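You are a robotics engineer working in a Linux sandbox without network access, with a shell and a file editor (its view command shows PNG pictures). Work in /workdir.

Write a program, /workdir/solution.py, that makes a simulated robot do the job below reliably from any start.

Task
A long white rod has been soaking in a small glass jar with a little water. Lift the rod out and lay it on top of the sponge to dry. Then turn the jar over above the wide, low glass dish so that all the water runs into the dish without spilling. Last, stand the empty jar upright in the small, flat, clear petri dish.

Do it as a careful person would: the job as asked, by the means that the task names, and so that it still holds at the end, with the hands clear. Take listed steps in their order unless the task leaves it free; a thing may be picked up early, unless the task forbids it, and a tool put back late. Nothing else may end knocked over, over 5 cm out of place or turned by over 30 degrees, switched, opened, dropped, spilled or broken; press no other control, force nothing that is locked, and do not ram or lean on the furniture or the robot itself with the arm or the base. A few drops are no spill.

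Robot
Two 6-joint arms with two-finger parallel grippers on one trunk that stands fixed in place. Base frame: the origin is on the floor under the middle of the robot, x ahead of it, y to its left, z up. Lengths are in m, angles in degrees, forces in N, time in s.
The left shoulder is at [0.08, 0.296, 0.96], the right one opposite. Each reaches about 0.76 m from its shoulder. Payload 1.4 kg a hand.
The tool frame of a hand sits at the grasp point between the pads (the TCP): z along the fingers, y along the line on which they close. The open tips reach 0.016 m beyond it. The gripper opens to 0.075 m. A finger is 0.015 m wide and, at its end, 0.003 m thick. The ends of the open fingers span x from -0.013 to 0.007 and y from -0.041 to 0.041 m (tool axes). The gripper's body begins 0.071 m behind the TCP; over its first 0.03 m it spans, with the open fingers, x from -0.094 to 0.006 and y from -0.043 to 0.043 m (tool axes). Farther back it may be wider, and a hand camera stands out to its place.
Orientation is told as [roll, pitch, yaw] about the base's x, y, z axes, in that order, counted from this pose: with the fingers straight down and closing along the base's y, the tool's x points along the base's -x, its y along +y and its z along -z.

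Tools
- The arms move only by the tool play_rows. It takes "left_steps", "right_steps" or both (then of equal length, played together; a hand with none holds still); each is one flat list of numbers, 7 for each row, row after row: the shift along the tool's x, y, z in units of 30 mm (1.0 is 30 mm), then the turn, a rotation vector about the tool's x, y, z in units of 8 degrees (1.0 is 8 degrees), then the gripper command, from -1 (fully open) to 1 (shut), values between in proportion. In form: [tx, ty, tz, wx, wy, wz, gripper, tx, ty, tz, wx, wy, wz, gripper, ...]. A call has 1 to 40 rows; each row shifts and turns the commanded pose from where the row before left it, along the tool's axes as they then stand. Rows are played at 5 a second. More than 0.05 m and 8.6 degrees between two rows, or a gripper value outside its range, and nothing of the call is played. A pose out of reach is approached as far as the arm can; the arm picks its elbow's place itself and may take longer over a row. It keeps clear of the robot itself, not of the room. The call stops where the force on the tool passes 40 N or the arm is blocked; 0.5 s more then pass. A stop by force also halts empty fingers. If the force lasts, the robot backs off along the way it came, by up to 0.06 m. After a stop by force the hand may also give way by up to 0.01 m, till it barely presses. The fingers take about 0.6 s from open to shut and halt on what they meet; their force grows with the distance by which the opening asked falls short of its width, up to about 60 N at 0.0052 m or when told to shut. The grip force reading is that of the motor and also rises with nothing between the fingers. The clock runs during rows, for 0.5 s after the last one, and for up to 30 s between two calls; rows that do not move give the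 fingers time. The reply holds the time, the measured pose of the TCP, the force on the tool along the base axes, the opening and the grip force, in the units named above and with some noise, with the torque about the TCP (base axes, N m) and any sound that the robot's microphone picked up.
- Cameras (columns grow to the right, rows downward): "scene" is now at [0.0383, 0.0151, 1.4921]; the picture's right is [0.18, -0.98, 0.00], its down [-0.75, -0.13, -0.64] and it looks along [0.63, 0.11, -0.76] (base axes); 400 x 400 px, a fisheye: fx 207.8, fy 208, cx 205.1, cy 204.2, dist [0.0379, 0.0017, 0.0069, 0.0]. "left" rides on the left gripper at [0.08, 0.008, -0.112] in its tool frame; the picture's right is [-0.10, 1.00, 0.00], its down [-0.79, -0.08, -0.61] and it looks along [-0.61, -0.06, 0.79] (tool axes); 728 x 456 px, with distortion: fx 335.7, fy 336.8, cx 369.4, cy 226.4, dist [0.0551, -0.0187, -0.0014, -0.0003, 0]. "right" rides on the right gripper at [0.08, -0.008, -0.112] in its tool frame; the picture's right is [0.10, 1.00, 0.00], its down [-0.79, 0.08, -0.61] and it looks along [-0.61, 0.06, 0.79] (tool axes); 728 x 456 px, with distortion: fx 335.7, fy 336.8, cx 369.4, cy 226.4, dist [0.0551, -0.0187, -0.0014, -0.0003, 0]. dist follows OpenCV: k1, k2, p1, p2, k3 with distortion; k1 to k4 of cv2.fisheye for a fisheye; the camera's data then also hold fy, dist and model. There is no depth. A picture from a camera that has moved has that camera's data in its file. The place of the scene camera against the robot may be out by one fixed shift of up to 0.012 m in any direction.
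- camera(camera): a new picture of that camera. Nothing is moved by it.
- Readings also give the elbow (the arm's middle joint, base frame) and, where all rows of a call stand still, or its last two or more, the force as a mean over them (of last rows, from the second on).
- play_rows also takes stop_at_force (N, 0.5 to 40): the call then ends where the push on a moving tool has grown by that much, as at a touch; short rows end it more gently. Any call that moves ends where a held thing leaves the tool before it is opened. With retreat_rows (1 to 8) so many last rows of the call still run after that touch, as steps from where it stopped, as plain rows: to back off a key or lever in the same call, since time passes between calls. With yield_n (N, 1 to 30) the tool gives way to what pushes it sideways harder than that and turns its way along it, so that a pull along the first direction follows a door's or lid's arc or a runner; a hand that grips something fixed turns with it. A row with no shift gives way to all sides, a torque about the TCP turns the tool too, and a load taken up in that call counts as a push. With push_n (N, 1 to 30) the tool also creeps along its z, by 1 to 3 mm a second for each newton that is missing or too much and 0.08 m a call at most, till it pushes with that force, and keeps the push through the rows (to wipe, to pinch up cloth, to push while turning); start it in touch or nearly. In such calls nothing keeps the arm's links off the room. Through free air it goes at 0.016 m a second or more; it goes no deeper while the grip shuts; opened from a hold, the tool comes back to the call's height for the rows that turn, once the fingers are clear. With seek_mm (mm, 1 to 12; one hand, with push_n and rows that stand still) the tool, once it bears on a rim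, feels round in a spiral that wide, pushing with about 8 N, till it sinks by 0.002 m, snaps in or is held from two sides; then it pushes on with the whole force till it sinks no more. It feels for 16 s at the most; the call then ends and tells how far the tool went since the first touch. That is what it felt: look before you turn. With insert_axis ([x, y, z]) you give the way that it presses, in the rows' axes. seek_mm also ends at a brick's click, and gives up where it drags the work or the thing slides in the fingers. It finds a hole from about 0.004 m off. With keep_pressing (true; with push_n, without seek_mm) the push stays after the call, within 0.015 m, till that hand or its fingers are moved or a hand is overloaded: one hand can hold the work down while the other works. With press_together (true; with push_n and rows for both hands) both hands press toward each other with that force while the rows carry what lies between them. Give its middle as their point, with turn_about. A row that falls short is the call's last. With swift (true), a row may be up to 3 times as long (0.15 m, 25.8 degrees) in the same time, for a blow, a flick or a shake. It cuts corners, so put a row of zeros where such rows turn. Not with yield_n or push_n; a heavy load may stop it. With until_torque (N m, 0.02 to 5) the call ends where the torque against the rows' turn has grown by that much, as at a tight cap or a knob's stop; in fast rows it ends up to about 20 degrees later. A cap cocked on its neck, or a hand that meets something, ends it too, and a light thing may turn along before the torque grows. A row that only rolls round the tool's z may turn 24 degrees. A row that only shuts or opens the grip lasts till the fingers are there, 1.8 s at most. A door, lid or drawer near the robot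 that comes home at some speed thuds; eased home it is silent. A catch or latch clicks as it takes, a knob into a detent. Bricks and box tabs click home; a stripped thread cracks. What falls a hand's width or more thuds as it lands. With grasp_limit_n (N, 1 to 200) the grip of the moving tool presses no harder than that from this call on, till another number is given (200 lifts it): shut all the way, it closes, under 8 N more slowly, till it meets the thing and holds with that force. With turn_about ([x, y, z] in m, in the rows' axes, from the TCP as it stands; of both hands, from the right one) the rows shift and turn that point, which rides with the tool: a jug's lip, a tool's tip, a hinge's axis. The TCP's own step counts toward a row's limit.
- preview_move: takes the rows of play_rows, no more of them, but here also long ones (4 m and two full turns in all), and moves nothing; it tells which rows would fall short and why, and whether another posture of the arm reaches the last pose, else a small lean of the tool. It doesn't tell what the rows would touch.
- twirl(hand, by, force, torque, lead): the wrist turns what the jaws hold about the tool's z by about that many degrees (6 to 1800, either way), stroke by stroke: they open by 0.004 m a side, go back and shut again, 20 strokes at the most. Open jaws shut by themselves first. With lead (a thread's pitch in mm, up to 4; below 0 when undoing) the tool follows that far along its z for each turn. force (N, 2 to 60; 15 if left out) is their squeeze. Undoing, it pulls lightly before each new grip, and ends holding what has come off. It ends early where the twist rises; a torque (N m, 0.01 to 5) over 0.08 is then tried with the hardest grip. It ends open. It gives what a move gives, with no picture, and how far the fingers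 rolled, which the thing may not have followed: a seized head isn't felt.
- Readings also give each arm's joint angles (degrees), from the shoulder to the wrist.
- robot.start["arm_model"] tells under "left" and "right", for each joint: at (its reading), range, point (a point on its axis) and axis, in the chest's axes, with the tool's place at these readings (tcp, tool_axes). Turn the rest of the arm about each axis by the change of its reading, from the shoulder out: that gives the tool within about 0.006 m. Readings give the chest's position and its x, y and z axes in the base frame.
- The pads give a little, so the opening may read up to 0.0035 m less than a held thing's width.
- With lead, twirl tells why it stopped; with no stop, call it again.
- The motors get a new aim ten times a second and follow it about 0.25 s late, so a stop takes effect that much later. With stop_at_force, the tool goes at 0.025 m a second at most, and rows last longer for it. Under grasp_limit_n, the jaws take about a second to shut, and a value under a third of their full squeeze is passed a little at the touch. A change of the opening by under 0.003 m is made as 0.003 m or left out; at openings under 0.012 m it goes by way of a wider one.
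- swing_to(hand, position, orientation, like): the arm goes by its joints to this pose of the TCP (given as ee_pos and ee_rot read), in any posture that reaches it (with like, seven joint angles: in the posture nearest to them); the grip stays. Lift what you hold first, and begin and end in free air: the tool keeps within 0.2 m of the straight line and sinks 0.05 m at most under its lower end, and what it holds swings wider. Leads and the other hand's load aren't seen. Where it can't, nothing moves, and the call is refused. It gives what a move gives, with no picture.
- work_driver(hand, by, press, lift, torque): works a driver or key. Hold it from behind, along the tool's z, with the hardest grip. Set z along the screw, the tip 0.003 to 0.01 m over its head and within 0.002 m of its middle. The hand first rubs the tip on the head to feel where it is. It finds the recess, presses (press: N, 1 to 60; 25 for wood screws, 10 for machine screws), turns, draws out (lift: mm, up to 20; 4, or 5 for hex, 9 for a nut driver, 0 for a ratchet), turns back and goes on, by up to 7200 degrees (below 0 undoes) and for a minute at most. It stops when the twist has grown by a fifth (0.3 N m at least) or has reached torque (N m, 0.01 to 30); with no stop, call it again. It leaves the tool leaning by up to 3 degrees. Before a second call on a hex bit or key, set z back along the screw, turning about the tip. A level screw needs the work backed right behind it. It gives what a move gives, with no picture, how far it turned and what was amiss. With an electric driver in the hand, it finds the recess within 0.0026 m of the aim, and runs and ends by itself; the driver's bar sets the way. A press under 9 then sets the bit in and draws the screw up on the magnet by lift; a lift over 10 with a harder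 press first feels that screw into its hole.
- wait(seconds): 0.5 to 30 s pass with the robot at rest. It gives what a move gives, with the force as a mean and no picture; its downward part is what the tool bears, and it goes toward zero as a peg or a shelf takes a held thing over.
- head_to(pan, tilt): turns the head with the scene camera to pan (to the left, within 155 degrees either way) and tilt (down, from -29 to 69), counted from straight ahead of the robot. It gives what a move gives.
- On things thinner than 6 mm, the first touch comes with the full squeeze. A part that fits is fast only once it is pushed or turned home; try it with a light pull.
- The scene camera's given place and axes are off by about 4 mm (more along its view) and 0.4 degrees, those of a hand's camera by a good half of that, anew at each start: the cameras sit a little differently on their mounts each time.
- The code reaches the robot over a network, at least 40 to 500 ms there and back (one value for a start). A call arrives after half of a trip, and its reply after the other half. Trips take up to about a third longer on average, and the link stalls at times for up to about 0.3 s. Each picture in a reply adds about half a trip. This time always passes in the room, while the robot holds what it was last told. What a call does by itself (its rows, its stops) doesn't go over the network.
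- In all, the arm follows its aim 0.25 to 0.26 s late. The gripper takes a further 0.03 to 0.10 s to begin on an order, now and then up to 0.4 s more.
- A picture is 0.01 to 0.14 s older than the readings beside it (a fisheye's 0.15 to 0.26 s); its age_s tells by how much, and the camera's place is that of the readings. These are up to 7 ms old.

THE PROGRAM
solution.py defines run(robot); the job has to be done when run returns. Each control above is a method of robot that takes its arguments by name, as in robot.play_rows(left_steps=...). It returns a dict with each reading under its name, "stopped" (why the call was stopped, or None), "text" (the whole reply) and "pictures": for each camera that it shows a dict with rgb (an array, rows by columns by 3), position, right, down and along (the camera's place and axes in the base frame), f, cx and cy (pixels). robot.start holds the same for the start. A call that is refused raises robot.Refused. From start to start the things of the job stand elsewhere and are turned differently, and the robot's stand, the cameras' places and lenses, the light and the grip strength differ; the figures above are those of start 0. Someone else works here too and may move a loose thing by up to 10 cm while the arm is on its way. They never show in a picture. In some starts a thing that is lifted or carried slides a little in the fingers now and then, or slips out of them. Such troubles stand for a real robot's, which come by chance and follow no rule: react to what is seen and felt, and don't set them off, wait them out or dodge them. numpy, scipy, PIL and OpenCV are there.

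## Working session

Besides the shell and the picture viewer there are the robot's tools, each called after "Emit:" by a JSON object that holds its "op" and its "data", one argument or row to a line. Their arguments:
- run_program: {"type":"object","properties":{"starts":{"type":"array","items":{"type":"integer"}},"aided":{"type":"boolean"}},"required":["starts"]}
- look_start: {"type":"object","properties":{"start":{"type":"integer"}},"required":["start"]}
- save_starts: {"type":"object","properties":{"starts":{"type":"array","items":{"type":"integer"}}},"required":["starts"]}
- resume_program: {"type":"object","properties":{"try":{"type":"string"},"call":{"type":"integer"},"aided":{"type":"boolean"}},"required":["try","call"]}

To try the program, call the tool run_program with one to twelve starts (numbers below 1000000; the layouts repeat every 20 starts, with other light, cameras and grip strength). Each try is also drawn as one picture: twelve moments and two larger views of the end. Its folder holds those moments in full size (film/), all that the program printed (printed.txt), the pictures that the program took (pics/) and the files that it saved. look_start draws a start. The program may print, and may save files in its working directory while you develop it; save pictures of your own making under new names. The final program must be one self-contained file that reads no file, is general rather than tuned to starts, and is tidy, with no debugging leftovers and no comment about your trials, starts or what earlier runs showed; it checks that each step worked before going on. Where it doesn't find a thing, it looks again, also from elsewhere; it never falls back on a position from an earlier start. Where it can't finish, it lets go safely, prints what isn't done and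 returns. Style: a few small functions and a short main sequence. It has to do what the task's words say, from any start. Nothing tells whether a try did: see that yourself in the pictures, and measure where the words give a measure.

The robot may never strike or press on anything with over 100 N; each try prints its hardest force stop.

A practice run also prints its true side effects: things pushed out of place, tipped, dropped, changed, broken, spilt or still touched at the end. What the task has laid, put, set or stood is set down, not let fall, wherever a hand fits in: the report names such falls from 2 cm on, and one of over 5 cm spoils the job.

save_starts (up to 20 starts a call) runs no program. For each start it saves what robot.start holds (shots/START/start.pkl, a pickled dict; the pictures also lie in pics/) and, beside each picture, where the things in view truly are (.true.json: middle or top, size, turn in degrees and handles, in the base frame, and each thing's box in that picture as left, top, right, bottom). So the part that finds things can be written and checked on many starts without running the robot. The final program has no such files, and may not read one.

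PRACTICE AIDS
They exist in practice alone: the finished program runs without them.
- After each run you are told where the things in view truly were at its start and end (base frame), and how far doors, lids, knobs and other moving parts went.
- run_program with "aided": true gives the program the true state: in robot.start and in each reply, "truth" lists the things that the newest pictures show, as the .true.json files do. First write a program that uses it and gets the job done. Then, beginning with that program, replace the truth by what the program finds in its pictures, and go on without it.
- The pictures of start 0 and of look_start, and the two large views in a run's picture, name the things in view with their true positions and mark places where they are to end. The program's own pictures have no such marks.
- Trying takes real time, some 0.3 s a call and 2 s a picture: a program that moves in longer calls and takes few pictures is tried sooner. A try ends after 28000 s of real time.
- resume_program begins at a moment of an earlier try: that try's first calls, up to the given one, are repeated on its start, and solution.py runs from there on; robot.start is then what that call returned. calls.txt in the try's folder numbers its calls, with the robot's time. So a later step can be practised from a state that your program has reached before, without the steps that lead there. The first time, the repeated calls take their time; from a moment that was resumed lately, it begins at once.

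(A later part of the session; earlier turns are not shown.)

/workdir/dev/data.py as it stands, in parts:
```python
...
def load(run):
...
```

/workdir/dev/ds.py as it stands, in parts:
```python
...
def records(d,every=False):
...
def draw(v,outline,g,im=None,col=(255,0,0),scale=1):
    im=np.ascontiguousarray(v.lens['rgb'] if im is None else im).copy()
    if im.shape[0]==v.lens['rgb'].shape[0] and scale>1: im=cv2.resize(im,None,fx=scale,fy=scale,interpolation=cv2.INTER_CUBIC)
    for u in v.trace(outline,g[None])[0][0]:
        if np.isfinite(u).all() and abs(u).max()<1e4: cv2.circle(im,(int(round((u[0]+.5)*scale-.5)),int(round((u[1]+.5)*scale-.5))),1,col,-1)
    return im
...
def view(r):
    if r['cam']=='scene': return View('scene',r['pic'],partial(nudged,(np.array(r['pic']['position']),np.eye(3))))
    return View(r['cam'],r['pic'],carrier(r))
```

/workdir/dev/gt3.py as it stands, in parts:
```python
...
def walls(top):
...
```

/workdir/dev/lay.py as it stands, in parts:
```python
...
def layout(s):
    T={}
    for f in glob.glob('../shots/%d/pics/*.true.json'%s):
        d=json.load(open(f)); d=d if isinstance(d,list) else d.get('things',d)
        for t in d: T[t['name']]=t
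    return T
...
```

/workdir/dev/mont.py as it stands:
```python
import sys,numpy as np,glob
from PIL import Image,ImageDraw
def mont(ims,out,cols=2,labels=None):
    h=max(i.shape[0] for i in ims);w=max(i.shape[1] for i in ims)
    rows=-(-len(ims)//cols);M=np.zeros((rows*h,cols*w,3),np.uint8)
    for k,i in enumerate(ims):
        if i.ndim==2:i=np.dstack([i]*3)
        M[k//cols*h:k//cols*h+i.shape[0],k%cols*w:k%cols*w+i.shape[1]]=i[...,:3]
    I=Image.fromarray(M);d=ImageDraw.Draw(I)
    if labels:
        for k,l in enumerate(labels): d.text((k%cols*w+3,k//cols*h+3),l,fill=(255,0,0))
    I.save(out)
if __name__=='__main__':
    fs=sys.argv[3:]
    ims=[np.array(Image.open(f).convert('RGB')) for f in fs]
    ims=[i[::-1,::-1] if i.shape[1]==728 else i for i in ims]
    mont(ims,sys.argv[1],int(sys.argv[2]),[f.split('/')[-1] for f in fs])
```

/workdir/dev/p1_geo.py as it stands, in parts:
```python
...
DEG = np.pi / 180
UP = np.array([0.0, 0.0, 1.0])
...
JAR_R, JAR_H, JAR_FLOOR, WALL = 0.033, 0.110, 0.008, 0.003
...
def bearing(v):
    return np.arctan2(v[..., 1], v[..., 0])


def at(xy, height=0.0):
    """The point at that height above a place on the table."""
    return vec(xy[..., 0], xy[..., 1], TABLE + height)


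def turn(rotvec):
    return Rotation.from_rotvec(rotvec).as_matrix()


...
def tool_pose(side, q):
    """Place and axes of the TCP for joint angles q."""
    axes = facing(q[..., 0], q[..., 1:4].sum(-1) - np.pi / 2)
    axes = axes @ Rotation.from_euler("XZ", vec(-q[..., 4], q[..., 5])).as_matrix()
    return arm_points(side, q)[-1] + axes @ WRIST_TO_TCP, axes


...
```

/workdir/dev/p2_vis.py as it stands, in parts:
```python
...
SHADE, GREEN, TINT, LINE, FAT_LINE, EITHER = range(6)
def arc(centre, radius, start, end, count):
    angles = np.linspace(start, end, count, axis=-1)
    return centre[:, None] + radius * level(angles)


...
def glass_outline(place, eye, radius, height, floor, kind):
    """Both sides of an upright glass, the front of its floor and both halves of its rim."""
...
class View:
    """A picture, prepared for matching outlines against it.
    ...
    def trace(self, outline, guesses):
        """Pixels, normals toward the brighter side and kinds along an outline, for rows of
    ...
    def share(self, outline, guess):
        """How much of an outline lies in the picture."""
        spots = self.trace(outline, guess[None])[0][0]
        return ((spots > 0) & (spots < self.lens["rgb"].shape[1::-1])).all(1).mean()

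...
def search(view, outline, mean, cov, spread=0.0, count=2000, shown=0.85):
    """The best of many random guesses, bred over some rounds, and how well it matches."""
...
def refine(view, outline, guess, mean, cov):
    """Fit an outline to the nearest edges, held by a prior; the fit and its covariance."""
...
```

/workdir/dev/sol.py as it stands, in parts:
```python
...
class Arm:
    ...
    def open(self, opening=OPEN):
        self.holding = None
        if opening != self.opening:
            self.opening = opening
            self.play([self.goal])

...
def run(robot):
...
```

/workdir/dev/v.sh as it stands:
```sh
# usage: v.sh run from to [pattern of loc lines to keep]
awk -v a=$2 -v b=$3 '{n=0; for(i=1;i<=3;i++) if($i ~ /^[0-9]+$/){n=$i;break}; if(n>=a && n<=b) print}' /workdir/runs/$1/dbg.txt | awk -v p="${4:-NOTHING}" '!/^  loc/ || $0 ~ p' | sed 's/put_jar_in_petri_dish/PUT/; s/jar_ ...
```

```bash
cd /workdir/dev; cat > gt4.py <<'E'
import sys,pickle
from ds import *
from gt3 import walls,D
from multiprocessing import Pool
np.set_printoptions(precision=1,suppress=True,linewidth=200)
def both(top):
    w=walls(top)
    def o(place,eye):
        near=bearing(eye-at(place))
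        return w(place,eye)+[(arc(at(place,z),JAR_R-WALL,near-1.1,near+1.1,13),SHADE) for z in (0,JAR_FLOOR)]
    return o
def job(run):
    rows=[];holds={}
    for o in [o for o in D if o['run']==run and 'spot' not in o['stack'] and 'pour' not in o['stack']]:
        v=View(o['side'],o['pic'],lambda e:tool_pose(o['side'],o['q']+e));row=''
        if abs(o['hold'][0][1])<1e-9: h0=o['hold']
        for k,(outline,sig) in enumerate(((walls,[.002,.002,1e-5,.7*DEG,3*DEG,.1*DEG]),(both,[.002,.002,.003,.7*DEG,3*DEG,.1*DEG]),(walls,[.001,.002,1e-5,.4*DEG,2*DEG,.1*DEG]))):
            hold=h0 if o['hold'] is h0 else holds[k]
            outline=outline(hold[0][2])
            v.carrier=partial(nudged,(at(np.zeros(2))+hold[0],hold[1]))
            m=np.zeros(8);cov=np.diag(sig+[1e-5]*2)**2
            g,s=search(v,outline,m,cov,shown=1);g=refine(v,outline,g,m,cov)[0]
            if s>.35: hold=hold[0]+g[:3],turn(g[3:6])@hold[1]
            holds[k]=hold
            base=h0[1]@(hold[1].T@-hold[0])+h0[0]
            row+=' | %.2f %5.1f %5.1f %5.1f p%4.1f'%(s,*base*1e3,np.degrees(np.arcsin(h0[1][2,2])-np.arcsin(hold[1][2,2])))
        rows.append('%-4s %3d %s'%(run[2:3]+run[9:],o['n'],'T' if 'take_jar' in o['stack'] else 's')+row)
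    return rows
if __name__=='__main__':
    with Pool(2) as p:
        for rows in p.map(job,sorted({o['run'] for o in D}),1): print('\n'.join(rows))
E
time python3 gt4.py
```

```text
90    62 T | 0.83  -0.5  -0.1  -0.0 p 0.0 | 0.83  -0.4  -0.1  -3.1 p 0.1 | 0.82  -0.5  -0.1   0.0 p-0.1
90    77 s | 0.69  -0.1  -0.3  -0.1 p 0.8 | 0.64   0.1  -0.3  -2.6 p 0.8 | 0.69  -0.4  -0.3  -0.0 p 0.3
90    82 s | 0.78  -0.1  -0.7  -0.0 p 0.7 | 0.74  -0.4  -0.7  -3.1 p-0.1 | 0.78  -0.2  -0.7  -0.0 p 0.5
90    83 s | 0.79  -0.1  -0.7  -0.0 p 0.6 | 0.75  -0.4  -0.7  -3.1 p-0.0 | 0.78  -0.1  -0.7  -0.0 p 0.6
90    85 s | 0.76   0.2  -0.6  -0.0 p 0.6 | 0.72  -0.2  -0.6  -3.1 p-0.0 | 0.75   0.2  -0.6  -0.0 p 0.7
90    86 s | 0.75   0.1  -0.6  -0.0 p 0.5 | 0.72  -0.2  -0.6  -3.2 p 0.0 | 0.75   0.2  -0.6  -0.0 p 0.7
91    62 T | 0.81   0.4   2.8  -0.0 p 0.4 | 0.71   0.3   2.9  -2.7 p 0.2 | 0.81   0.4   2.8  -0.0 p 0.3
91    76 s | 0.67   0.4   2.6  -0.0 p 0.7 | 0.65   0.2   2.6  -2.9 p 0.2 | 0.66   0.3   2.5  -0.0 p 0.4
91    81 s | 0.60   9.2   5.0   0.3 p 3.9 | 0.52  -0.2   2.3  -2.5 p 0.0 | 0.55   0.2   2.3  -0.0 p 0.5
91    82 s | 0.62   9.6   5.3   0.4 p 3.8 | 0.51   0.1   2.4  -2.6 p 0.4 | 0.56   0.2   2.3  -0.0 p 0.7
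91    84 s | 0.62   9.8   5.4   0.4 p 4.0 | 0.50   0.9   2.5  -2.9 p 1.2 | 0.55   0.4   2.3  -0.0 p 0.8
91    85 s | 0.62  10.4   5.5   0.5 p 4.6 | 0.50   0.9   2.5  -2.9 p 1.3 | 0.55   0.6   2.4  -0.1 p 1.0
92    71 T | 0.80   1.9  -1.7  -0.0 p 0.4 | 0.81   1.8  -1.7  -0.6 p 0.1 | 0.80   2.2  -1.7  -0.0 p 0.9
92   113 T | 0.77  -0.9  -1.1  -0.0 p 0.0 | 0.59  -0.9  -1.1  -0.0 p-0.0 | 0.76  -1.2  -1.2   0.0 p-0.3
92   136 T | 0.82   0.2  -2.2  -0.0 p 0.3 | 0.61   0.2  -2.2  -0.0 p 0.3 | 0.82   0.1  -2.2  -0.0 p 0.2
92   142 s | 0.71   0.1  -2.1  -0.0 p 0.0 | 0.54   0.2  -2.1  -0.0 p 0.1 | 0.71   0.2  -2.1  -0.0 p 0.2
92   153 s | 0.83   1.2  -2.1  -0.1 p 1.3 | 0.63   1.2  -2.0  -0.1 p 1.3 | 0.81   1.0  -2.1  -0.1 p 1.0
92   154 s | 0.83   1.5  -2.1  -0.1 p 1.5 | 0.64   1.4  -2.1  -0.1 p 1.5 | 0.82   1.3  -2.1  -0.1 p 1.3
92   161 s | 0.69   0.5  -1.5  -0.0 p 0.0 | 0.50   3.8  -2.2  -0.1 p 2.6 | 0.68   3.4  -2.1  -0.1 p 2.2
92   171 s | 0.82  10.0  -1.9   0.1 p 6.4 | 0.64  10.5  -2.0   0.1 p 6.8 | 0.82  10.0  -1.9   0.1 p 6.3
92   172 s | 0.84  10.6  -2.0   0.2 p 7.0 | 0.65  10.6  -2.0   0.1 p 7.0 | 0.84  10.5  -2.0   0.2 p 6.8
92   178 s | 0.84  10.8  -2.2   0.2 p 7.2 | 0.64  10.7  -2.2   0.1 p 7.2 | 0.83  10.7  -2.2   0.2 p 7.1
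92   179 s | 0.85  10.7  -2.2   0.2 p 7.2 | 0.64  10.7  -2.2   0.1 p 7.2 | 0.84  10.7  -2.2   0.2 p 7.1
010   62 T | 0.82  -0.1  -0.9   0.0 p-0.3 | 0.83   0.3  -0.9  -1.3 p 0.3 | 0.80  -0.0  -1.0   0.0 p-0.1
010   80 s | 0.77   1.0  -1.3  -0.0 p 0.8 | 0.66   1.0  -1.3  -1.5 p 0.6 | 0.77   0.9  -1.2  -0.0 p 0.6
010   82 s | 0.84   0.3  -1.2  -0.0 p 0.4 | 0.73   0.3  -1.2  -1.4 p 0.5 | 0.83   0.2  -1.2  -0.0 p 0.3
010   86 s | 0.86   0.5  -1.2  -0.0 p 0.4 | 0.74   0.4  -1.2  -1.3 p 0.2 | 0.86   0.6  -1.2  -0.0 p 0.5
010   87 s | 0.86   0.5  -1.2  -0.0 p 0.4 | 0.76   0.4  -1.2  -1.3 p 0.1 | 0.85   0.5  -1.2  -0.0 p 0.5
017   75 T | 0.79  -2.8   0.6   0.2 p-2.2 | 0.57  -2.5   0.7  -1.4 p-1.4 | 0.76  -2.5   0.6   0.1 p-1.7
017  102 s | 0.64  -2.4   0.4   0.1 p-1.1 | 0.49  -2.4   0.5  -6.7 p-0.8 | 0.61  -2.5   0.4   0.1 p-1.6
017  104 s | 0.62  -5.4  -0.3   0.4 p-3.5 | 0.47  -5.2  -0.2  -6.4 p-2.8 | 0.62  -4.7  -0.1   0.3 p-3.0
017  106 s | 0.63   1.0   1.6   0.0 p-0.8 | 0.46  -5.9  -0.5  -6.3 p-3.5 | 0.63  -5.6  -0.4   0.4 p-3.6
017  107 s | 0.66   1.1   1.7   0.0 p-0.8 | 0.46  -6.1  -0.6  -6.3 p-3.7 | 0.63  -5.9  -0.5   0.5 p-3.9
02    64 T | 0.83   0.3  -1.9   0.0 p 0.0 | 0.80   0.2  -1.9   1.1 p 0.0 | 0.83   0.2  -1.8   0.0 p 0.0
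02   132 T | 0.80   2.7  -1.9  -0.0 p 0.8 | 0.61   2.7  -1.9  -0.0 p 0.8 | 0.79   3.0  -1.9  -0.0 p 1.2
02   157 T | 0.78   1.2  -1.7  -0.0 p 0.4 | 0.60   1.2  -1.7  -0.0 p 0.4 | 0.79   1.2  -1.7  -0.0 p 0.5
02   182 T | 0.81   0.5  -2.0  -0.0 p 0.5 | 0.61   0.5  -2.0  -0.0 p 0.5 | 0.79   0.4  -2.1  -0.0 p 0.4
02   188 s | 0.69   0.7  -1.8  -0.0 p 0.2 | 0.54   0.8  -1.8  -0.0 p 0.3 | 0.68   0.8  -1.8  -0.0 p 0.4
02   190 s | 0.82   1.5  -2.0  -0.1 p 1.5 | 0.61   1.4  -2.0  -0.1 p 1.4 | 0.81   1.2  -2.0  -0.1 p 1.1
02   196 s | 0.82   7.5  -2.0   0.0 p 4.9 | 0.63   7.5  -2.0   0.0 p 4.9 | 0.81   7.4  -2.0  -0.0 p 4.7
02   201 s | 0.83   8.8  -2.3   0.0 p 6.4 | 0.64   8.8  -2.4   0.0 p 6.4 | 0.82   8.5  -2.3   0.0 p 6.0
03    65 T | 0.58  -1.3  -1.7  -0.0 p 0.2 | 0.47  -1.7  -1.7  -3.7 p-0.7 | 0.55  -1.6  -1.7   0.1 p-0.6
03   122 T | 0.78   1.4  -0.8  -0.0 p 0.8 | 0.58   1.4  -0.8  -0.0 p 0.8 | 0.76   1.3  -0.8  -0.0 p 0.7
03   128 s | 0.50   0.3  -0.8   0.0 p-0.3 | 0.40   1.0  -0.8  -0.0 p 0.4 | 0.49   1.0  -0.8  -0.0 p 0.4
03   130 s | 0.64   1.5  -0.7  -0.0 p 0.9 | 0.50   1.8  -0.7  -0.1 p 1.2 | 0.63   1.5  -0.7  -0.0 p 0.8
03   137 s | 0.65   0.9  -1.5  -0.0 p 0.7 | 0.48   1.1  -1.4  -0.1 p 0.8 | 0.65   0.9  -1.4  -0.0 p 0.6
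03   142 s | 0.65   1.3  -1.3  -0.0 p 0.8 | 0.48   1.4  -1.2  -0.1 p 0.9 | 0.65   1.3  -1.2  -0.0 p 0.8
05    61 T | 0.81  -1.4   0.6   0.0 p-0.3 | 0.73  -1.3   0.5  -1.1 p-0.1 | 0.80  -1.6   0.6   0.0 p-0.6
05    90 s | 0.70  -0.8   0.7  -0.1 p 1.1 | 0.52  -0.8   0.6  -4.1 p 1.0 | 0.67  -1.2   0.6  -0.0 p 0.4
05    93 s | 0.79  -1.1   0.9  -0.1 p 1.6 | 0.60  -1.1   0.9  -4.9 p 1.4 | 0.78  -1.5   0.8  -0.1 p 0.8
05    96 s | 0.86  -1.5   0.6  -0.1 p 1.2 | 0.63  -1.4   0.5  -6.6 p 1.2 | 0.84  -1.6   0.6  -0.1 p 1.0
05    97 s | 0.86  -1.5   0.5  -0.1 p 1.2 | 0.63  -1.3   0.4  -8.0 p 1.4 | 0.85  -1.6   0.5  -0.1 p 1.1
08    65 T | 0.81  -1.4  -0.9  -0.0 p 0.1 | 0.61  -1.1  -1.0  -1.2 p 0.6 | 0.78  -1.7  -0.9   0.0 p-0.5
08    92 s | 0.74  -0.7  -0.9  -0.2 p 2.0 | 0.56  -1.3  -0.9   0.0 p 0.7 | 0.62  -1.4  -1.0  -0.0 p 0.1
08    94 s | 0.64  -1.9  -1.6  -0.0 p 0.3 | 0.50  -1.6  -1.5   0.1 p 0.1 | 0.62  -2.5  -1.7   0.1 p-0.7
08    96 s | 0.70   4.2   0.3  -0.0 p 2.8 | 0.54  -2.1  -1.5   0.0 p 0.2 | 0.65   2.3  -0.4  -0.0 p 1.6
08    97 s | 0.69   4.2   0.4  -0.0 p 2.5 | 0.53  -2.1  -1.5  -0.0 p 0.3 | 0.66   2.6  -0.2  -0.0 p 1.1
08   256 T | 0.67  -7.6  -0.3   0.6 p-3.8 | 0.49  -7.4  -0.3   0.8 p-3.4 | 0.63  -7.1   0.0   0.6 p-4.1
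08   262 s | 0.58  -7.6  -0.1   0.5 p-3.1 | 0.44  -7.6  -0.2   1.1 p-4.4 | 0.57  -6.3   0.4   0.5 p-3.6
08   264 s | 0.61  -8.1  -0.3   0.7 p-4.2 | 0.50 -10.9  -1.1  -5.9 p-6.6 | 0.60  -8.2  -0.2   0.7 p-4.6
08   266 s | 0.68  -8.0  -0.5   0.6 p-3.8 | 0.52 -11.3  -1.5  -8.1 p-7.1 | 0.67  -8.4  -0.5   0.7 p-4.6
08   267 s | 0.67  -8.0  -0.5   0.6 p-3.7 | 0.47 -11.3  -1.5  -6.2 p-8.0 | 0.66  -8.3  -0.5   0.7 p-4.3
08   297 T | 0.65   7.0   0.9   0.1 p 3.1 | 0.53  -0.3  -1.1   9.1 p 1.5 | 0.58   1.4  -0.7  -0.1 p 1.6
08   306 s | 0.68   1.8  -0.8  -0.1 p 1.6 | 0.65   1.8  -0.8   9.2 p 2.8 | 0.71   1.8  -0.8  -0.1 p 2.0
08   308 s | 0.59   0.9  -1.1  -0.1 p 1.4 | 0.60   0.3  -1.1   8.3 p 0.8 | 0.58   1.5  -0.9  -0.1 p 1.9
08   310 s | 0.65   7.5   0.9   0.1 p 3.5 | 0.62   0.3  -1.2   8.7 p 1.3 | 0.62   7.8   0.8   0.2 p 5.1
08   311 s | 0.68   7.7   1.1   0.2 p 3.6 | 0.63   0.2  -1.1   8.8 p 1.5 | 0.67   8.4   1.1   0.2 p 5.0
real	0m29.996s
user	0m50.235s
sys	0m0.327s
```

```bash
cd /workdir/dev; cat > jt.py <<'E'
import sys,pickle
from ds import *
from multiprocessing import Pool
from mont import mont
np.set_printoptions(precision=1,suppress=True,linewidth=200)
def mk(z,kind):
    def o(place,eye):
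        c=glass_outline(place,eye,JAR_R,JAR_H,JAR_FLOOR,SHADE);near=bearing(eye-at(place))
        if kind==1: c=c+[(arc(at(place,0),JAR_R-WALL,near-1.1,near+1.1,13),SHADE)]
        if kind==2: c=c[:3]+[(arc(at(place,JAR_H),JAR_R-.0015,near,near+2*np.pi,25),LINE)]
        return [(p+z*UP,k) for p,k in c]
    return o
def job(d):
    pin=pickle.load(open(d+'/pin.pkl','rb'));rows=[];ims=[];k=0
    for r in records(d):
        if r['cam']=='scene' or r['holds'][r['cam']][0] or 'jar' not in r['T']: continue
        t=r['T']['jar']['centre'];inp=t[2]>.937
        if not inp: continue
        v=view(r);e,c=pin[r['n']];m=np.r_[e,t[:2]];cov=np.eye(8)*.004**2;cov[:6,:6]=c+np.eye(6)*(.2*DEG)**2
        if v.share(jar_outline,m)<.9: continue
        k+=1
        if k>7: break
        row='%s %d z%.0f tilt %s'%(d[-11:],r['n'],(t[2]-.935)*1e3,r['T']['jar'].get('tilt'))
        for z,kind in ((0,0),(.004,0),(.004,1),(.004,2)):
            g,s=search(v,mk(z,kind),m,cov,shown=.7);row+=' | %.2f %s'%(s,(g[6:]-t[:2])*1e3)
            if (z,kind)==(.004,0) and k in(1,3):
                u=v.trace(mk(z,0),g[None])[0][0].mean(0).astype(int);im=draw(v,mk(z,0),g,scale=2)
                raw=cv2.resize(r['pic']['rgb'],None,fx=2,fy=2,interpolation=cv2.INTER_CUBIC)
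                for I in (raw,im): ims.append(I[max(u[1]*2-150,0):u[1]*2+150,max(u[0]*2-110,0):u[0]*2+110][::-1,::-1])
        rows.append(row)
    return rows,ims
if __name__=='__main__':
    ims=[]
    with Pool(2) as p:
        for rows,i in p.map(job,sorted(glob.glob('../runs/029_*')+glob.glob('../runs/030_*')),1): print('\n'.join(rows));ims+=i
    mont(ims,'/tmp/a.png',8)
E
time python3 jt.py
```

```text
/029_start0 96 z4 tilt 0 | 0.64 [-1.1 -0.3] | 0.68 [-1.   0.1] | 0.65 [-3.6 -0.8] | 0.51 [4.9 0.1]
/029_start0 99 z4 tilt 0 | 0.66 [-0.1  0.4] | 0.70 [-1.2  0.2] | 0.65 [-3.1 -0.6] | 0.51 [ 2.5 -1.1]
/029_start0 102 z4 tilt 0 | 0.66 [ 5.8 -0.4] | 0.68 [ 1.  -1.3] | 0.65 [-0.2  0.3] | 0.53 [4.7 0.5]
/029_start1 94 z4 tilt 0 | 0.61 [-1.4  0.8] | 0.64 [-2.3  0.3] | 0.58 [-3.7  0.6] | 0.40 [2.1 0.1]
/029_start1 97 z4 tilt 0 | 0.67 [0.2 0.7] | 0.68 [-0.8 -0.5] | 0.64 [-2.3 -0.2] | 0.44 [3.2 0.7]
/029_start1 100 z4 tilt 0 | 0.64 [-1.1 -0.1] | 0.67 [-1.9  0. ] | 0.63 [-3.4 -0.7] | 0.41 [ 1.3 -0. ]
/029_start1 103 z4 tilt 0 | 0.58 [-0.4 -1.1] | 0.61 [-0.4 -1. ] | 0.57 [-2.5 -1.4] | 0.41 [ 4.3 -0.5]
/029_start1 106 z4 tilt 0 | 0.72 [-0.3 -0.5] | 0.73 [-1.4 -0.5] | 0.68 [-3.1  0.6] | 0.47 [-0.6  1.8]
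/029_start2 192 z4 tilt 0 | 0.63 [-0.8 -1.3] | 0.62 [-1.5  0. ] | 0.58 [-2.4 -1.3] | 0.37 [1.9 0.9]
/029_start2 195 z4 tilt 0 | 0.63 [-0.4  0.3] | 0.61 [-0.9  0.9] | 0.60 [-3.2 -1.4] | 0.37 [2.8 0.7]
/029_start2 198 z4 tilt 0 | 0.66 [2.9 1. ] | 0.65 [1.7 0.2] | 0.64 [1.  0.2] | 0.44 [-7.3 -1.7]
/029_start2 201 z4 tilt 0 | 0.57 [5.  1.2] | 0.57 [3.9 1.6] | 0.57 [1.6 0.1] | 0.52 [5.2 0.5]

030_start10 96 z4 tilt 0 | 0.55 [-1. -3.] | 0.61 [-0.8 -2.3] | 0.56 [-0.5 -1.6] | 0.46 [ 1. -1.]
030_start10 99 z4 tilt 0 | 0.65 [-2.5 -1.6] | 0.71 [-3.1 -2.7] | 0.57 [-1.6 -2.2] | 0.54 [2.3 0.7]
030_start10 102 z4 tilt 0 | 0.53 [ 2.1 -0.6] | 0.61 [-2.8 -3.1] | 0.56 [-3.2 -2.7] | 0.46 [ 1.3 -1.2]
030_start10 105 z4 tilt 0 | 0.59 [ 0.3 -2.7] | 0.65 [-3.6 -3.4] | 0.54 [-1.8 -1.5] | 0.49 [ 0.6 -0.7]
030_start10 108 z4 tilt 0 | 0.57 [-3.1 -1.8] | 0.58 [-1.3 -0.6] | 0.58 [-2.1 -2. ] | 0.50 [-4.7 -3. ]
030_start10 111 z4 tilt 0 | 0.63 [-2.2 -2.1] | 0.71 [-3.5 -2.9] | 0.60 [-1.5 -3.2] | 0.49 [-0.3  0.1]
030_start10 114 z4 tilt 0 | 0.54 [7.  3.9] | 0.55 [-0.7 -1.9] | 0.53 [-2.4 -2.2] | 0.43 [ 0.  -2.1]
030_start17 115 z4 tilt 0 | 0.56 [1.3 1. ] | 0.57 [1.2 1.5] | 0.51 [0.1 1.5] | 0.45 [-8.6 -4.4]
030_start17 118 z4 tilt 0 | 0.53 [-3.9 -2.1] | 0.52 [-5.6 -2.6] | 0.42 [-5.4 -2.1] | 0.42 [-3.3 -4.1]
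030_start17 121 z4 tilt 0 | 0.55 [1.  1.5] | 0.56 [-0.2  1.9] | 0.51 [-2.   0.3] | 0.51 [-8.6 -1. ]
030_start17 124 z4 tilt 0 | 0.54 [ 0.8 -1.7] | 0.56 [-0.4 -1.1] | 0.53 [ 0.1 -1.1] | 0.45 [-9.3 -3.2]
030_start17 127 z4 tilt 0 | 0.65 [-6.2  1.6] | 0.65 [-8.2  1.7] | 0.60 [-1.6 -0.7] | 0.50 [ 4.6 -0.2]
/030_start2 211 z4 tilt 0 | 0.66 [ 0.8 -0.2] | 0.67 [0.3 0. ] | 0.63 [-0.3  0.1] | 0.44 [-6.5 -1.6]
/030_start2 214 z4 tilt 0 | 0.65 [ 0.7 -0.8] | 0.67 [-0.7  0.1] | 0.64 [-1.6 -0. ] | 0.48 [-3.9  0.3]
/030_start2 217 z4 tilt 0 | 0.62 [3.9 2.3] | 0.62 [3.1 2.6] | 0.59 [1.  0.5] | 0.49 [-5.2 -3.1]
/030_start2 220 z4 tilt 0 | 0.52 [5.6 2. ] | 0.51 [3.5 2.6] | 0.49 [-2.7 -2. ] | 0.42 [-0.8  1.5]
/030_start3 151 z4 tilt 0 | 0.62 [ 0.6 -0.4] | 0.65 [-1.7 -0.9] | 0.50 [-4.4 -2.3] | 0.49 [ 3.5 -0.2]
/030_start3 154 z4 tilt 0 | 0.60 [1.4 0.5] | 0.64 [-0.9 -1.9] | 0.49 [-4.2 -2.2] | 0.52 [ 4.6 -1.5]
/030_start3 157 z4 tilt 0 | 0.64 [ 1.5 -1.7] | 0.65 [-1.9 -0.4] | 0.55 [-1.7 -0.2] | 0.50 [4.  0.4]
/030_start5 105 z4 tilt 0 | 0.66 [-1.2  0.9] | 0.69 [-1.4 -1.4] | 0.70 [-2.7 -0.8] | 0.51 [-6.9 -2. ]
/030_start5 108 z4 tilt 0 | 0.64 [-0.3  0.3] | 0.65 [-1.6 -0. ] | 0.59 [-2.1 -0.5] | 0.44 [3.2 0.3]
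/030_start5 111 z4 tilt 0 | 0.65 [-0.8  0.1] | 0.66 [-1.6 -0.4] | 0.63 [0.4 0.1] | 0.50 [ 3.4 -0.6]
/030_start5 114 z4 tilt 0 | 0.63 [-1.5  0.2] | 0.66 [-3.6 -0.7] | 0.68 [-4.1 -0.5] | 0.49 [0.7 0.5]
/030_start5 117 z4 tilt 0 | 0.63 [0.6 0.2] | 0.65 [-2.  1.] | 0.54 [-1.7  1.2] | 0.52 [5.  3.6]
/030_start8 105 z4 tilt 0 | 0.58 [ 0.7 -1.1] | 0.60 [-0.  -0.1] | 0.55 [ 0.8 -0.9] | 0.43 [ 4.  -1.3]
/030_start8 108 z4 tilt 0 | 0.65 [-1.  -1.7] | 0.67 [-0.7 -2. ] | 0.50 [-4.4 -2.9] | 0.41 [ 4.4 -0.1]
/030_start8 111 z4 tilt 0 | 0.63 [0.2 0.2] | 0.65 [-0.5  0. ] | 0.59 [-0.7  1.9] | 0.47 [ 1.2 -2.3]
/030_start8 114 z4 tilt 0 | 0.59 [ 3.1 -0.1] | 0.61 [-1.2 -0. ] | 0.44 [-0.1  0.5] | 0.49 [5.1 0.3]
/030_start8 120 z4 tilt 0 | 0.61 [-0.3  0.4] | 0.60 [-2.8 -0.1] | 0.60 [0.8 0.4] | 0.51 [-3.9  1.2]
/030_start8 123 z4 tilt 0 | 0.64 [-1.2  1.2] | 0.65 [-1.8  1.2] | 0.50 [-3.7  0.1] | 0.44 [6.4 1. ]
/030_start8 126 z4 tilt 0 | 0.57 [1.5 2. ] | 0.58 [1.3 1.9] | 0.57 [0.3 0.3] | 0.47 [-8.2 -1.6]
real	0m18.697s
user	0m32.590s
sys	0m0.945s
```

View /tmp/a.png

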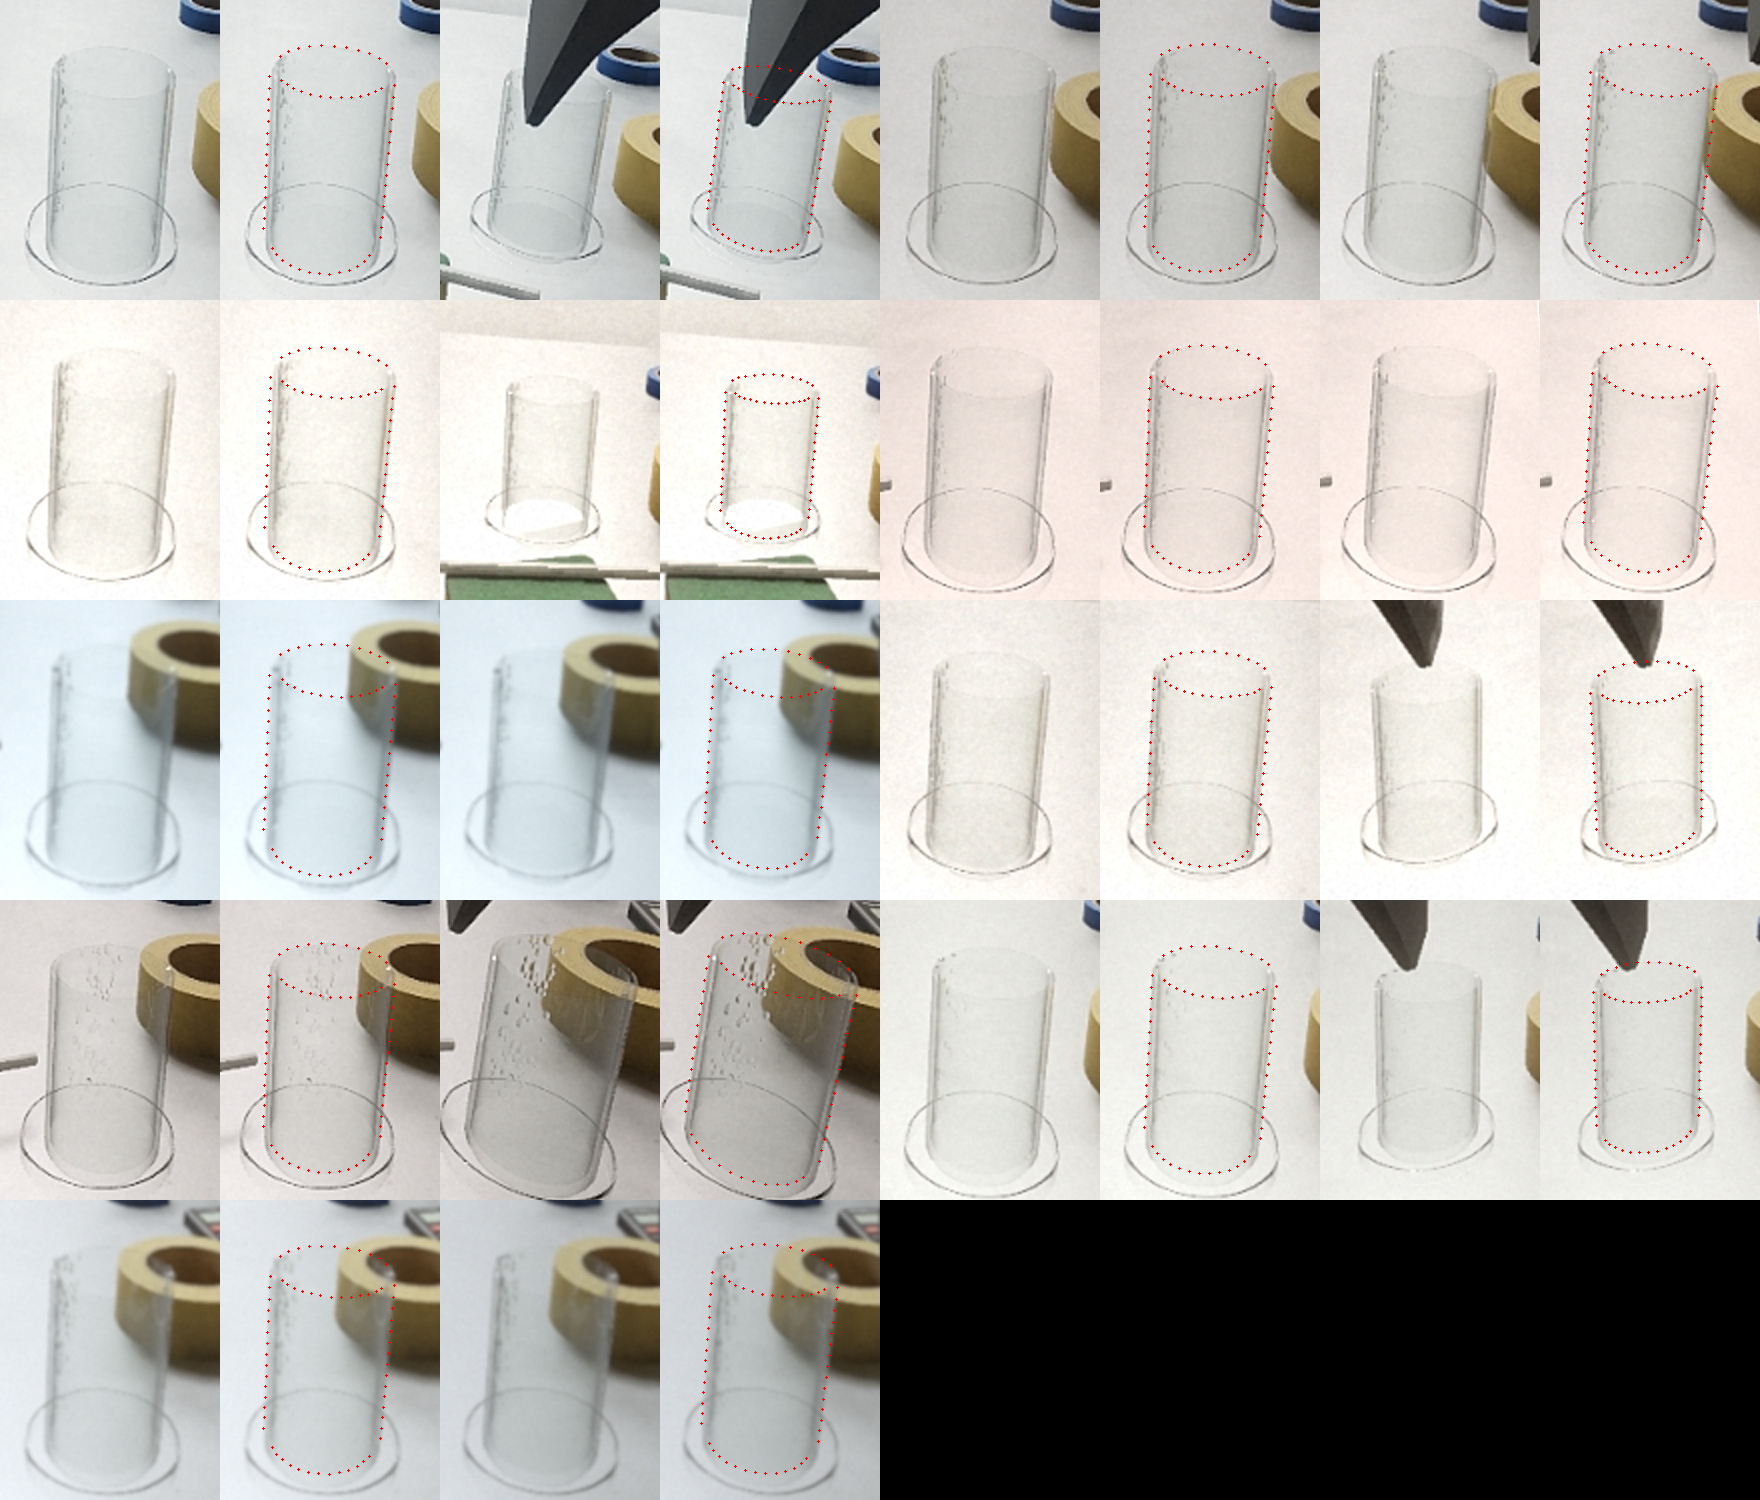

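```bash
cd /workdir/dev; sh v.sh 030_start10 90 135 "(jar|petri)" | head -70
```

```text
== 90 209.6 PUT>stand_jar>set_down
 ~ 90 rod jar [0.568, -0.087, 0.942] tilt 1
 ~ 91 rod jar [0.567, -0.087, 0.939] tilt 1
== 94 220.4 IS_IN>find>spot
 loc 95 scene jar OK [0.68, 0.68] [ 0.58 -0.088] [13. -1.]
 loc 96 right petri dish OK [0.65] [ 0.575 -0.087] [ 9. -1.]
 loc 96 right jar -- [0.47, 0.5] [ 0.58 -0.088] [13. -1.]
 loc 98 scene jar OK [0.67, 0.67] [ 0.58 -0.088] [13. -1.]
 loc 99 right petri dish OK [0.61] [ 0.575 -0.087] [ 9. -1.]
 loc 99 right jar JUMP [0.48, 0.59] [ 0.582 -0.085] [15. 2.]
 loc 101 scene jar OK [0.66, 0.67] [ 0.581 -0.086] [14. 1.]
 loc 102 right petri dish OK [0.67] [ 0.575 -0.087] [ 9. -1.]
 loc 102 right jar -- [0.44, 0.51] [ 0.581 -0.086] [14. 1.]
 loc 104 scene jar -- [0.4, 0.43] [ 0.581 -0.086] [14. 1.]
 loc 105 right petri dish OK [0.72] [ 0.575 -0.087] [ 9. -1.]
 loc 105 right jar JUMP [0.48, 0.57] [ 0.583 -0.086] [16. 1.]
 loc 107 scene jar JUMP [0.62] [ 0.581 -0.087] [14. -0.]
 loc 108 right petri dish OK [0.68] [ 0.575 -0.087] [ 9. -1.]
 loc 108 right jar JUMP [0.49, 0.57] [ 0.573 -0.089] [ 6. -2.]
 loc 110 scene jar JUMP [0.54, 0.67] [ 0.58 -0.087] [13. -0.]
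 loc 111 right petri dish OK [0.65] [ 0.575 -0.087] [ 9. -1.]
 loc 111 right jar JUMP [0.51, 0.59] [ 0.581 -0.084] [14. 3.]
 loc 113 scene jar OK [0.66, 0.67] [ 0.58 -0.085] [13. 2.]
 loc 114 right petri dish OK [0.63] [ 0.575 -0.087] [ 9. -1.]
 loc 114 right jar -- [0.45, 0.5] [ 0.58 -0.085] [13. 2.]
TROUBLE 114 the jar wasn't found
 loc 116 scene jar -- [0.45] [ 0.58 -0.085] [13. 2.]
 loc 117 right petri dish OK [0.61] [ 0.575 -0.087] [ 9. -1.]
 loc 117 right jar -- [0.5] [ 0.58 -0.085] [13. 2.]
 loc 119 scene jar JUMP [0.68] [ 0.58 -0.087] [13. -0.]
 loc 120 right petri dish OK [0.73] [ 0.575 -0.087] [ 9. -1.]
 loc 120 right jar JUMP [0.46, 0.53] [ 0.579 -0.087] [12. 0.]
 loc 122 scene jar OK [0.66, 0.66] [ 0.579 -0.087] [12. 0.]
 loc 123 right petri dish OK [0.69] [ 0.575 -0.087] [ 9. -1.]
 loc 123 right jar -- [0.45, 0.53] [ 0.579 -0.087] [12. 0.]
 loc 125 scene jar -- [0.41, 0.44] [ 0.579 -0.087] [12. 0.]
 loc 126 right petri dish OK [0.71] [ 0.575 -0.087] [ 9. -1.]
 loc 126 right jar JUMP [0.43, 0.55] [ 0.583 -0.086] [16. 1.]
 loc 128 scene jar JUMP [0.63] [ 0.58 -0.087] [13. -0.]
 loc 129 right petri dish OK [0.65] [ 0.575 -0.087] [ 9. -1.]
 loc 129 right jar JUMP [0.49, 0.55] [ 0.573 -0.089] [ 6. -2.]
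 loc 131 scene jar JUMP [0.55, 0.67] [ 0.58 -0.087] [13. -0.]
 loc 132 right petri dish OK [0.67] [ 0.575 -0.087] [ 9. -1.]
 loc 132 right jar OK [0.53, 0.57] [ 0.578 -0.087] [11. 0.]
 loc 134 scene jar OK [0.66, 0.67] [ 0.578 -0.087] [11. 0.]
 loc 135 right jar OK [0.51] [ 0.578 -0.087] [11. 0.]
 loc 135 right petri dish OK [0.7, 0.7] [ 0.575 -0.087] [ 9. -1.]
```

```bash
cd /workdir/dev; cat lay.py; python3 - <<'E'
from lay import layout
import numpy as np
for s in range(20):
    T=layout(s)
    print(s,' '.join('%s %s r%.3f l%.3f'%(k[:5],np.round(T[n]['centre'][:2],3),np.hypot(T[n]['centre'][0]-.06,T[n]['centre'][1]+.3),np.hypot(T[n]['centre'][0]-.06,T[n]['centre'][1]-.3)) for k,n in {'jar':'rod jar','dish':'crystallising dish','petri':'petri dish','sponge':'sponge'}.items()))
E
time python3 tp.py 2 3 17 5
```

```text
import json,glob,numpy as np
def layout(s):
    T={}
    for f in glob.glob('../shots/%d/pics/*.true.json'%s):
        d=json.load(open(f)); d=d if isinstance(d,list) else d.get('things',d)
        for t in d: T[t['name']]=t
    return T
if __name__=='__main__':
  R=np.array([.06,-.3]);L=np.array([.06,.3])
  for s in range(20):
    T=layout(s);c={k:np.array(T[n]['centre'][:2]) for k,n in dict(j='rod jar',d='crystallising dish',p='petri dish',s='sponge').items() if n in T}
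    n=np.linalg.norm
    u=(c['j']-R)/n(c['j']-R);v=np.array([-u[1],u[0]]);d=c['s']-c['j']
    print(s,' '.join('%s(%.2f,%.2f) R%.3f L%.3f'%(k,*c[k],n(c[k]-R),n(c[k]-L)) for k in 'jdp'),'| sp rel jar %.3f %.3f'%(d@u,d@v),'| jd %.3f jp %.3f sp %.3f sd %.3f'%(n(c['j']-c['d']),n(c['j']-c['p']),n(c['s']-c['p']),n(c['s']-c['d'])))
0 jar [ 0.601 -0.049] r0.596 l0.644 dish [0.506 0.144] r0.629 l0.472 petri [ 0.618 -0.192] r0.568 l0.744 spong [ 0.492 -0.116] r0.470 l0.600
1 jar [ 0.636 -0.014] r0.643 l0.656 dish [0.59  0.185] r0.718 l0.542 petri [ 0.652 -0.175] r0.605 l0.759 spong [0.513 0.01 ] r0.549 l0.538
2 jar [ 0.636 -0.014] r0.643 l0.656 dish [0.583 0.156] r0.694 l0.542 petri [ 0.728 -0.108] r0.695 l0.783 spong [ 0.583 -0.146] r0.545 l0.687
3 jar [0.672 0.021] r0.691 l0.673 dish [0.658 0.223] r0.794 l0.603 petri [ 0.627 -0.176] r0.580 l0.740 spong [ 0.584 -0.048] r0.581 l0.629
4 jar [ 0.636 -0.014] r0.643 l0.656 dish [0.596 0.185] r0.723 l0.548 petri [ 0.553 -0.177] r0.508 l0.686 spong [0.501 0.001] r0.534 l0.533
5 jar [ 0.636 -0.014] r0.643 l0.656 dish [0.602 0.195] r0.734 l0.552 petri [ 0.632 -0.16 ] r0.589 l0.734 spong [ 0.515 -0.084] r0.504 l0.595
6 jar [ 0.636 -0.085] r0.615 l0.693 dish [0.562 0.109] r0.648 l0.537 petri [ 0.549 -0.258] r0.491 l0.742 spong [ 0.503 -0.075] r0.497 l0.580
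7 jar [ 0.636 -0.014] r0.643 l0.656 dish [0.562 0.18 ] r0.695 l0.516 petri [ 0.674 -0.172] r0.627 l0.774 spong [ 0.532 -0.124] r0.504 l0.634
8 jar [ 0.672 -0.049] r0.661 l0.705 dish [0.63  0.125] r0.711 l0.596 petri [ 0.634 -0.247] r0.576 l0.793 spong [ 0.576 -0.098] r0.554 l0.652
9 jar [ 0.636 -0.014] r0.643 l0.656 dish [0.562 0.18 ] r0.695 l0.516 petri [ 0.552 -0.19 ] r0.504 l0.694 spong [ 0.499 -0.022] r0.520 l0.544
10 jar [ 0.636 -0.014] r0.643 l0.656 dish [0.605 0.185] r0.730 l0.557 petri [ 0.566 -0.086] r0.549 l0.636 spong [0.479 0.039] r0.539 l0.494
11 jar [ 0.636 -0.014] r0.643 l0.656 dish [0.592 0.175] r0.713 l0.546 petri [ 0.589 -0.235] r0.533 l0.752 spong [ 0.483 -0.002] r0.517 l0.520
12 jar [ 0.636 -0.014] r0.643 l0.656 dish [0.562 0.18 ] r0.695 l0.516 petri [ 0.591 -0.236] r0.535 l0.754 spong [ 0.515 -0.071] r0.509 l0.587
13 jar [ 0.601 -0.049] r0.596 l0.644 dish [0.5   0.161] r0.637 l0.461 petri [ 0.605 -0.195] r0.555 l0.736 spong [ 0.474 -0.082] r0.468 l0.563
14 jar [ 0.636 -0.014] r0.643 l0.656 dish [0.593 0.185] r0.721 l0.545 petri [ 0.555 -0.17 ] r0.512 l0.683 spong [0.501 0.026] r0.548 l0.519
15 jar [0.601 0.021] r0.629 l0.609 dish [0.562 0.2  ] r0.709 l0.512 petri [ 0.531 -0.111] r0.508 l0.625 spong [0.453 0.075] r0.543 l0.453
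16 jar [ 0.636 -0.085] r0.615 l0.693 dish [0.586 0.086] r0.652 l0.568 petri [ 0.552 -0.296] r0.492 l0.773 spong [ 0.52  -0.113] r0.497 l0.618
17 jar [0.636 0.057] r0.678 l0.625 dish [0.562 0.251] r0.745 l0.504 petri [ 0.574 -0.164] r0.532 l0.692 spong [ 0.535 -0.008] r0.558 l0.566
18 jar [ 0.636 -0.014] r0.643 l0.656 dish [0.595 0.19 ] r0.725 l0.546 petri [ 0.561 -0.171] r0.517 l0.688 spong [0.514 0.015] r0.553 l0.536
19 jar [ 0.601 -0.049] r0.596 l0.644 dish [0.552 0.122] r0.648 l0.523 petri [ 0.534 -0.19 ] r0.487 l0.682 spong [ 0.453 -0.042] r0.470 l0.521
2 rod [ 20  36  77 -15   3  23] lay m1.9 az-50 [  27   35   76   48    4 -102] | right p40 h0.065 sw-0 here 16 there -1000 n10 | left p37 h0.075 sw5 here 8 there -1000 n9 | right p28 h0.085 sw-15 here 14 there 6 4s
3 rod [22 49 55 -6  1 24] lay m2.4 az-40 [  35   39   70   44    6 -103] | right none | left p34 h0.065 sw0 here 16 there -1000 n9 | right p28 h0.093 sw0 here 16 there 16 3s
17 rod [ 26  43  67 -15   3  24] lay m2.6 az-50 [ 44  47  56  55  -2 -86] | right p34 h0.070 sw0 here 11 there 16 n10 2s
5 rod [ 20  36  77 -15   3  23] lay m1.9 az-70 [ 40  46  56  62  -5 -71] | right p40 h0.070 sw-0 here 16 there 16 n10 2s
real	0m11.275s
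user	0m11.436s
sys	0m0.036s
```

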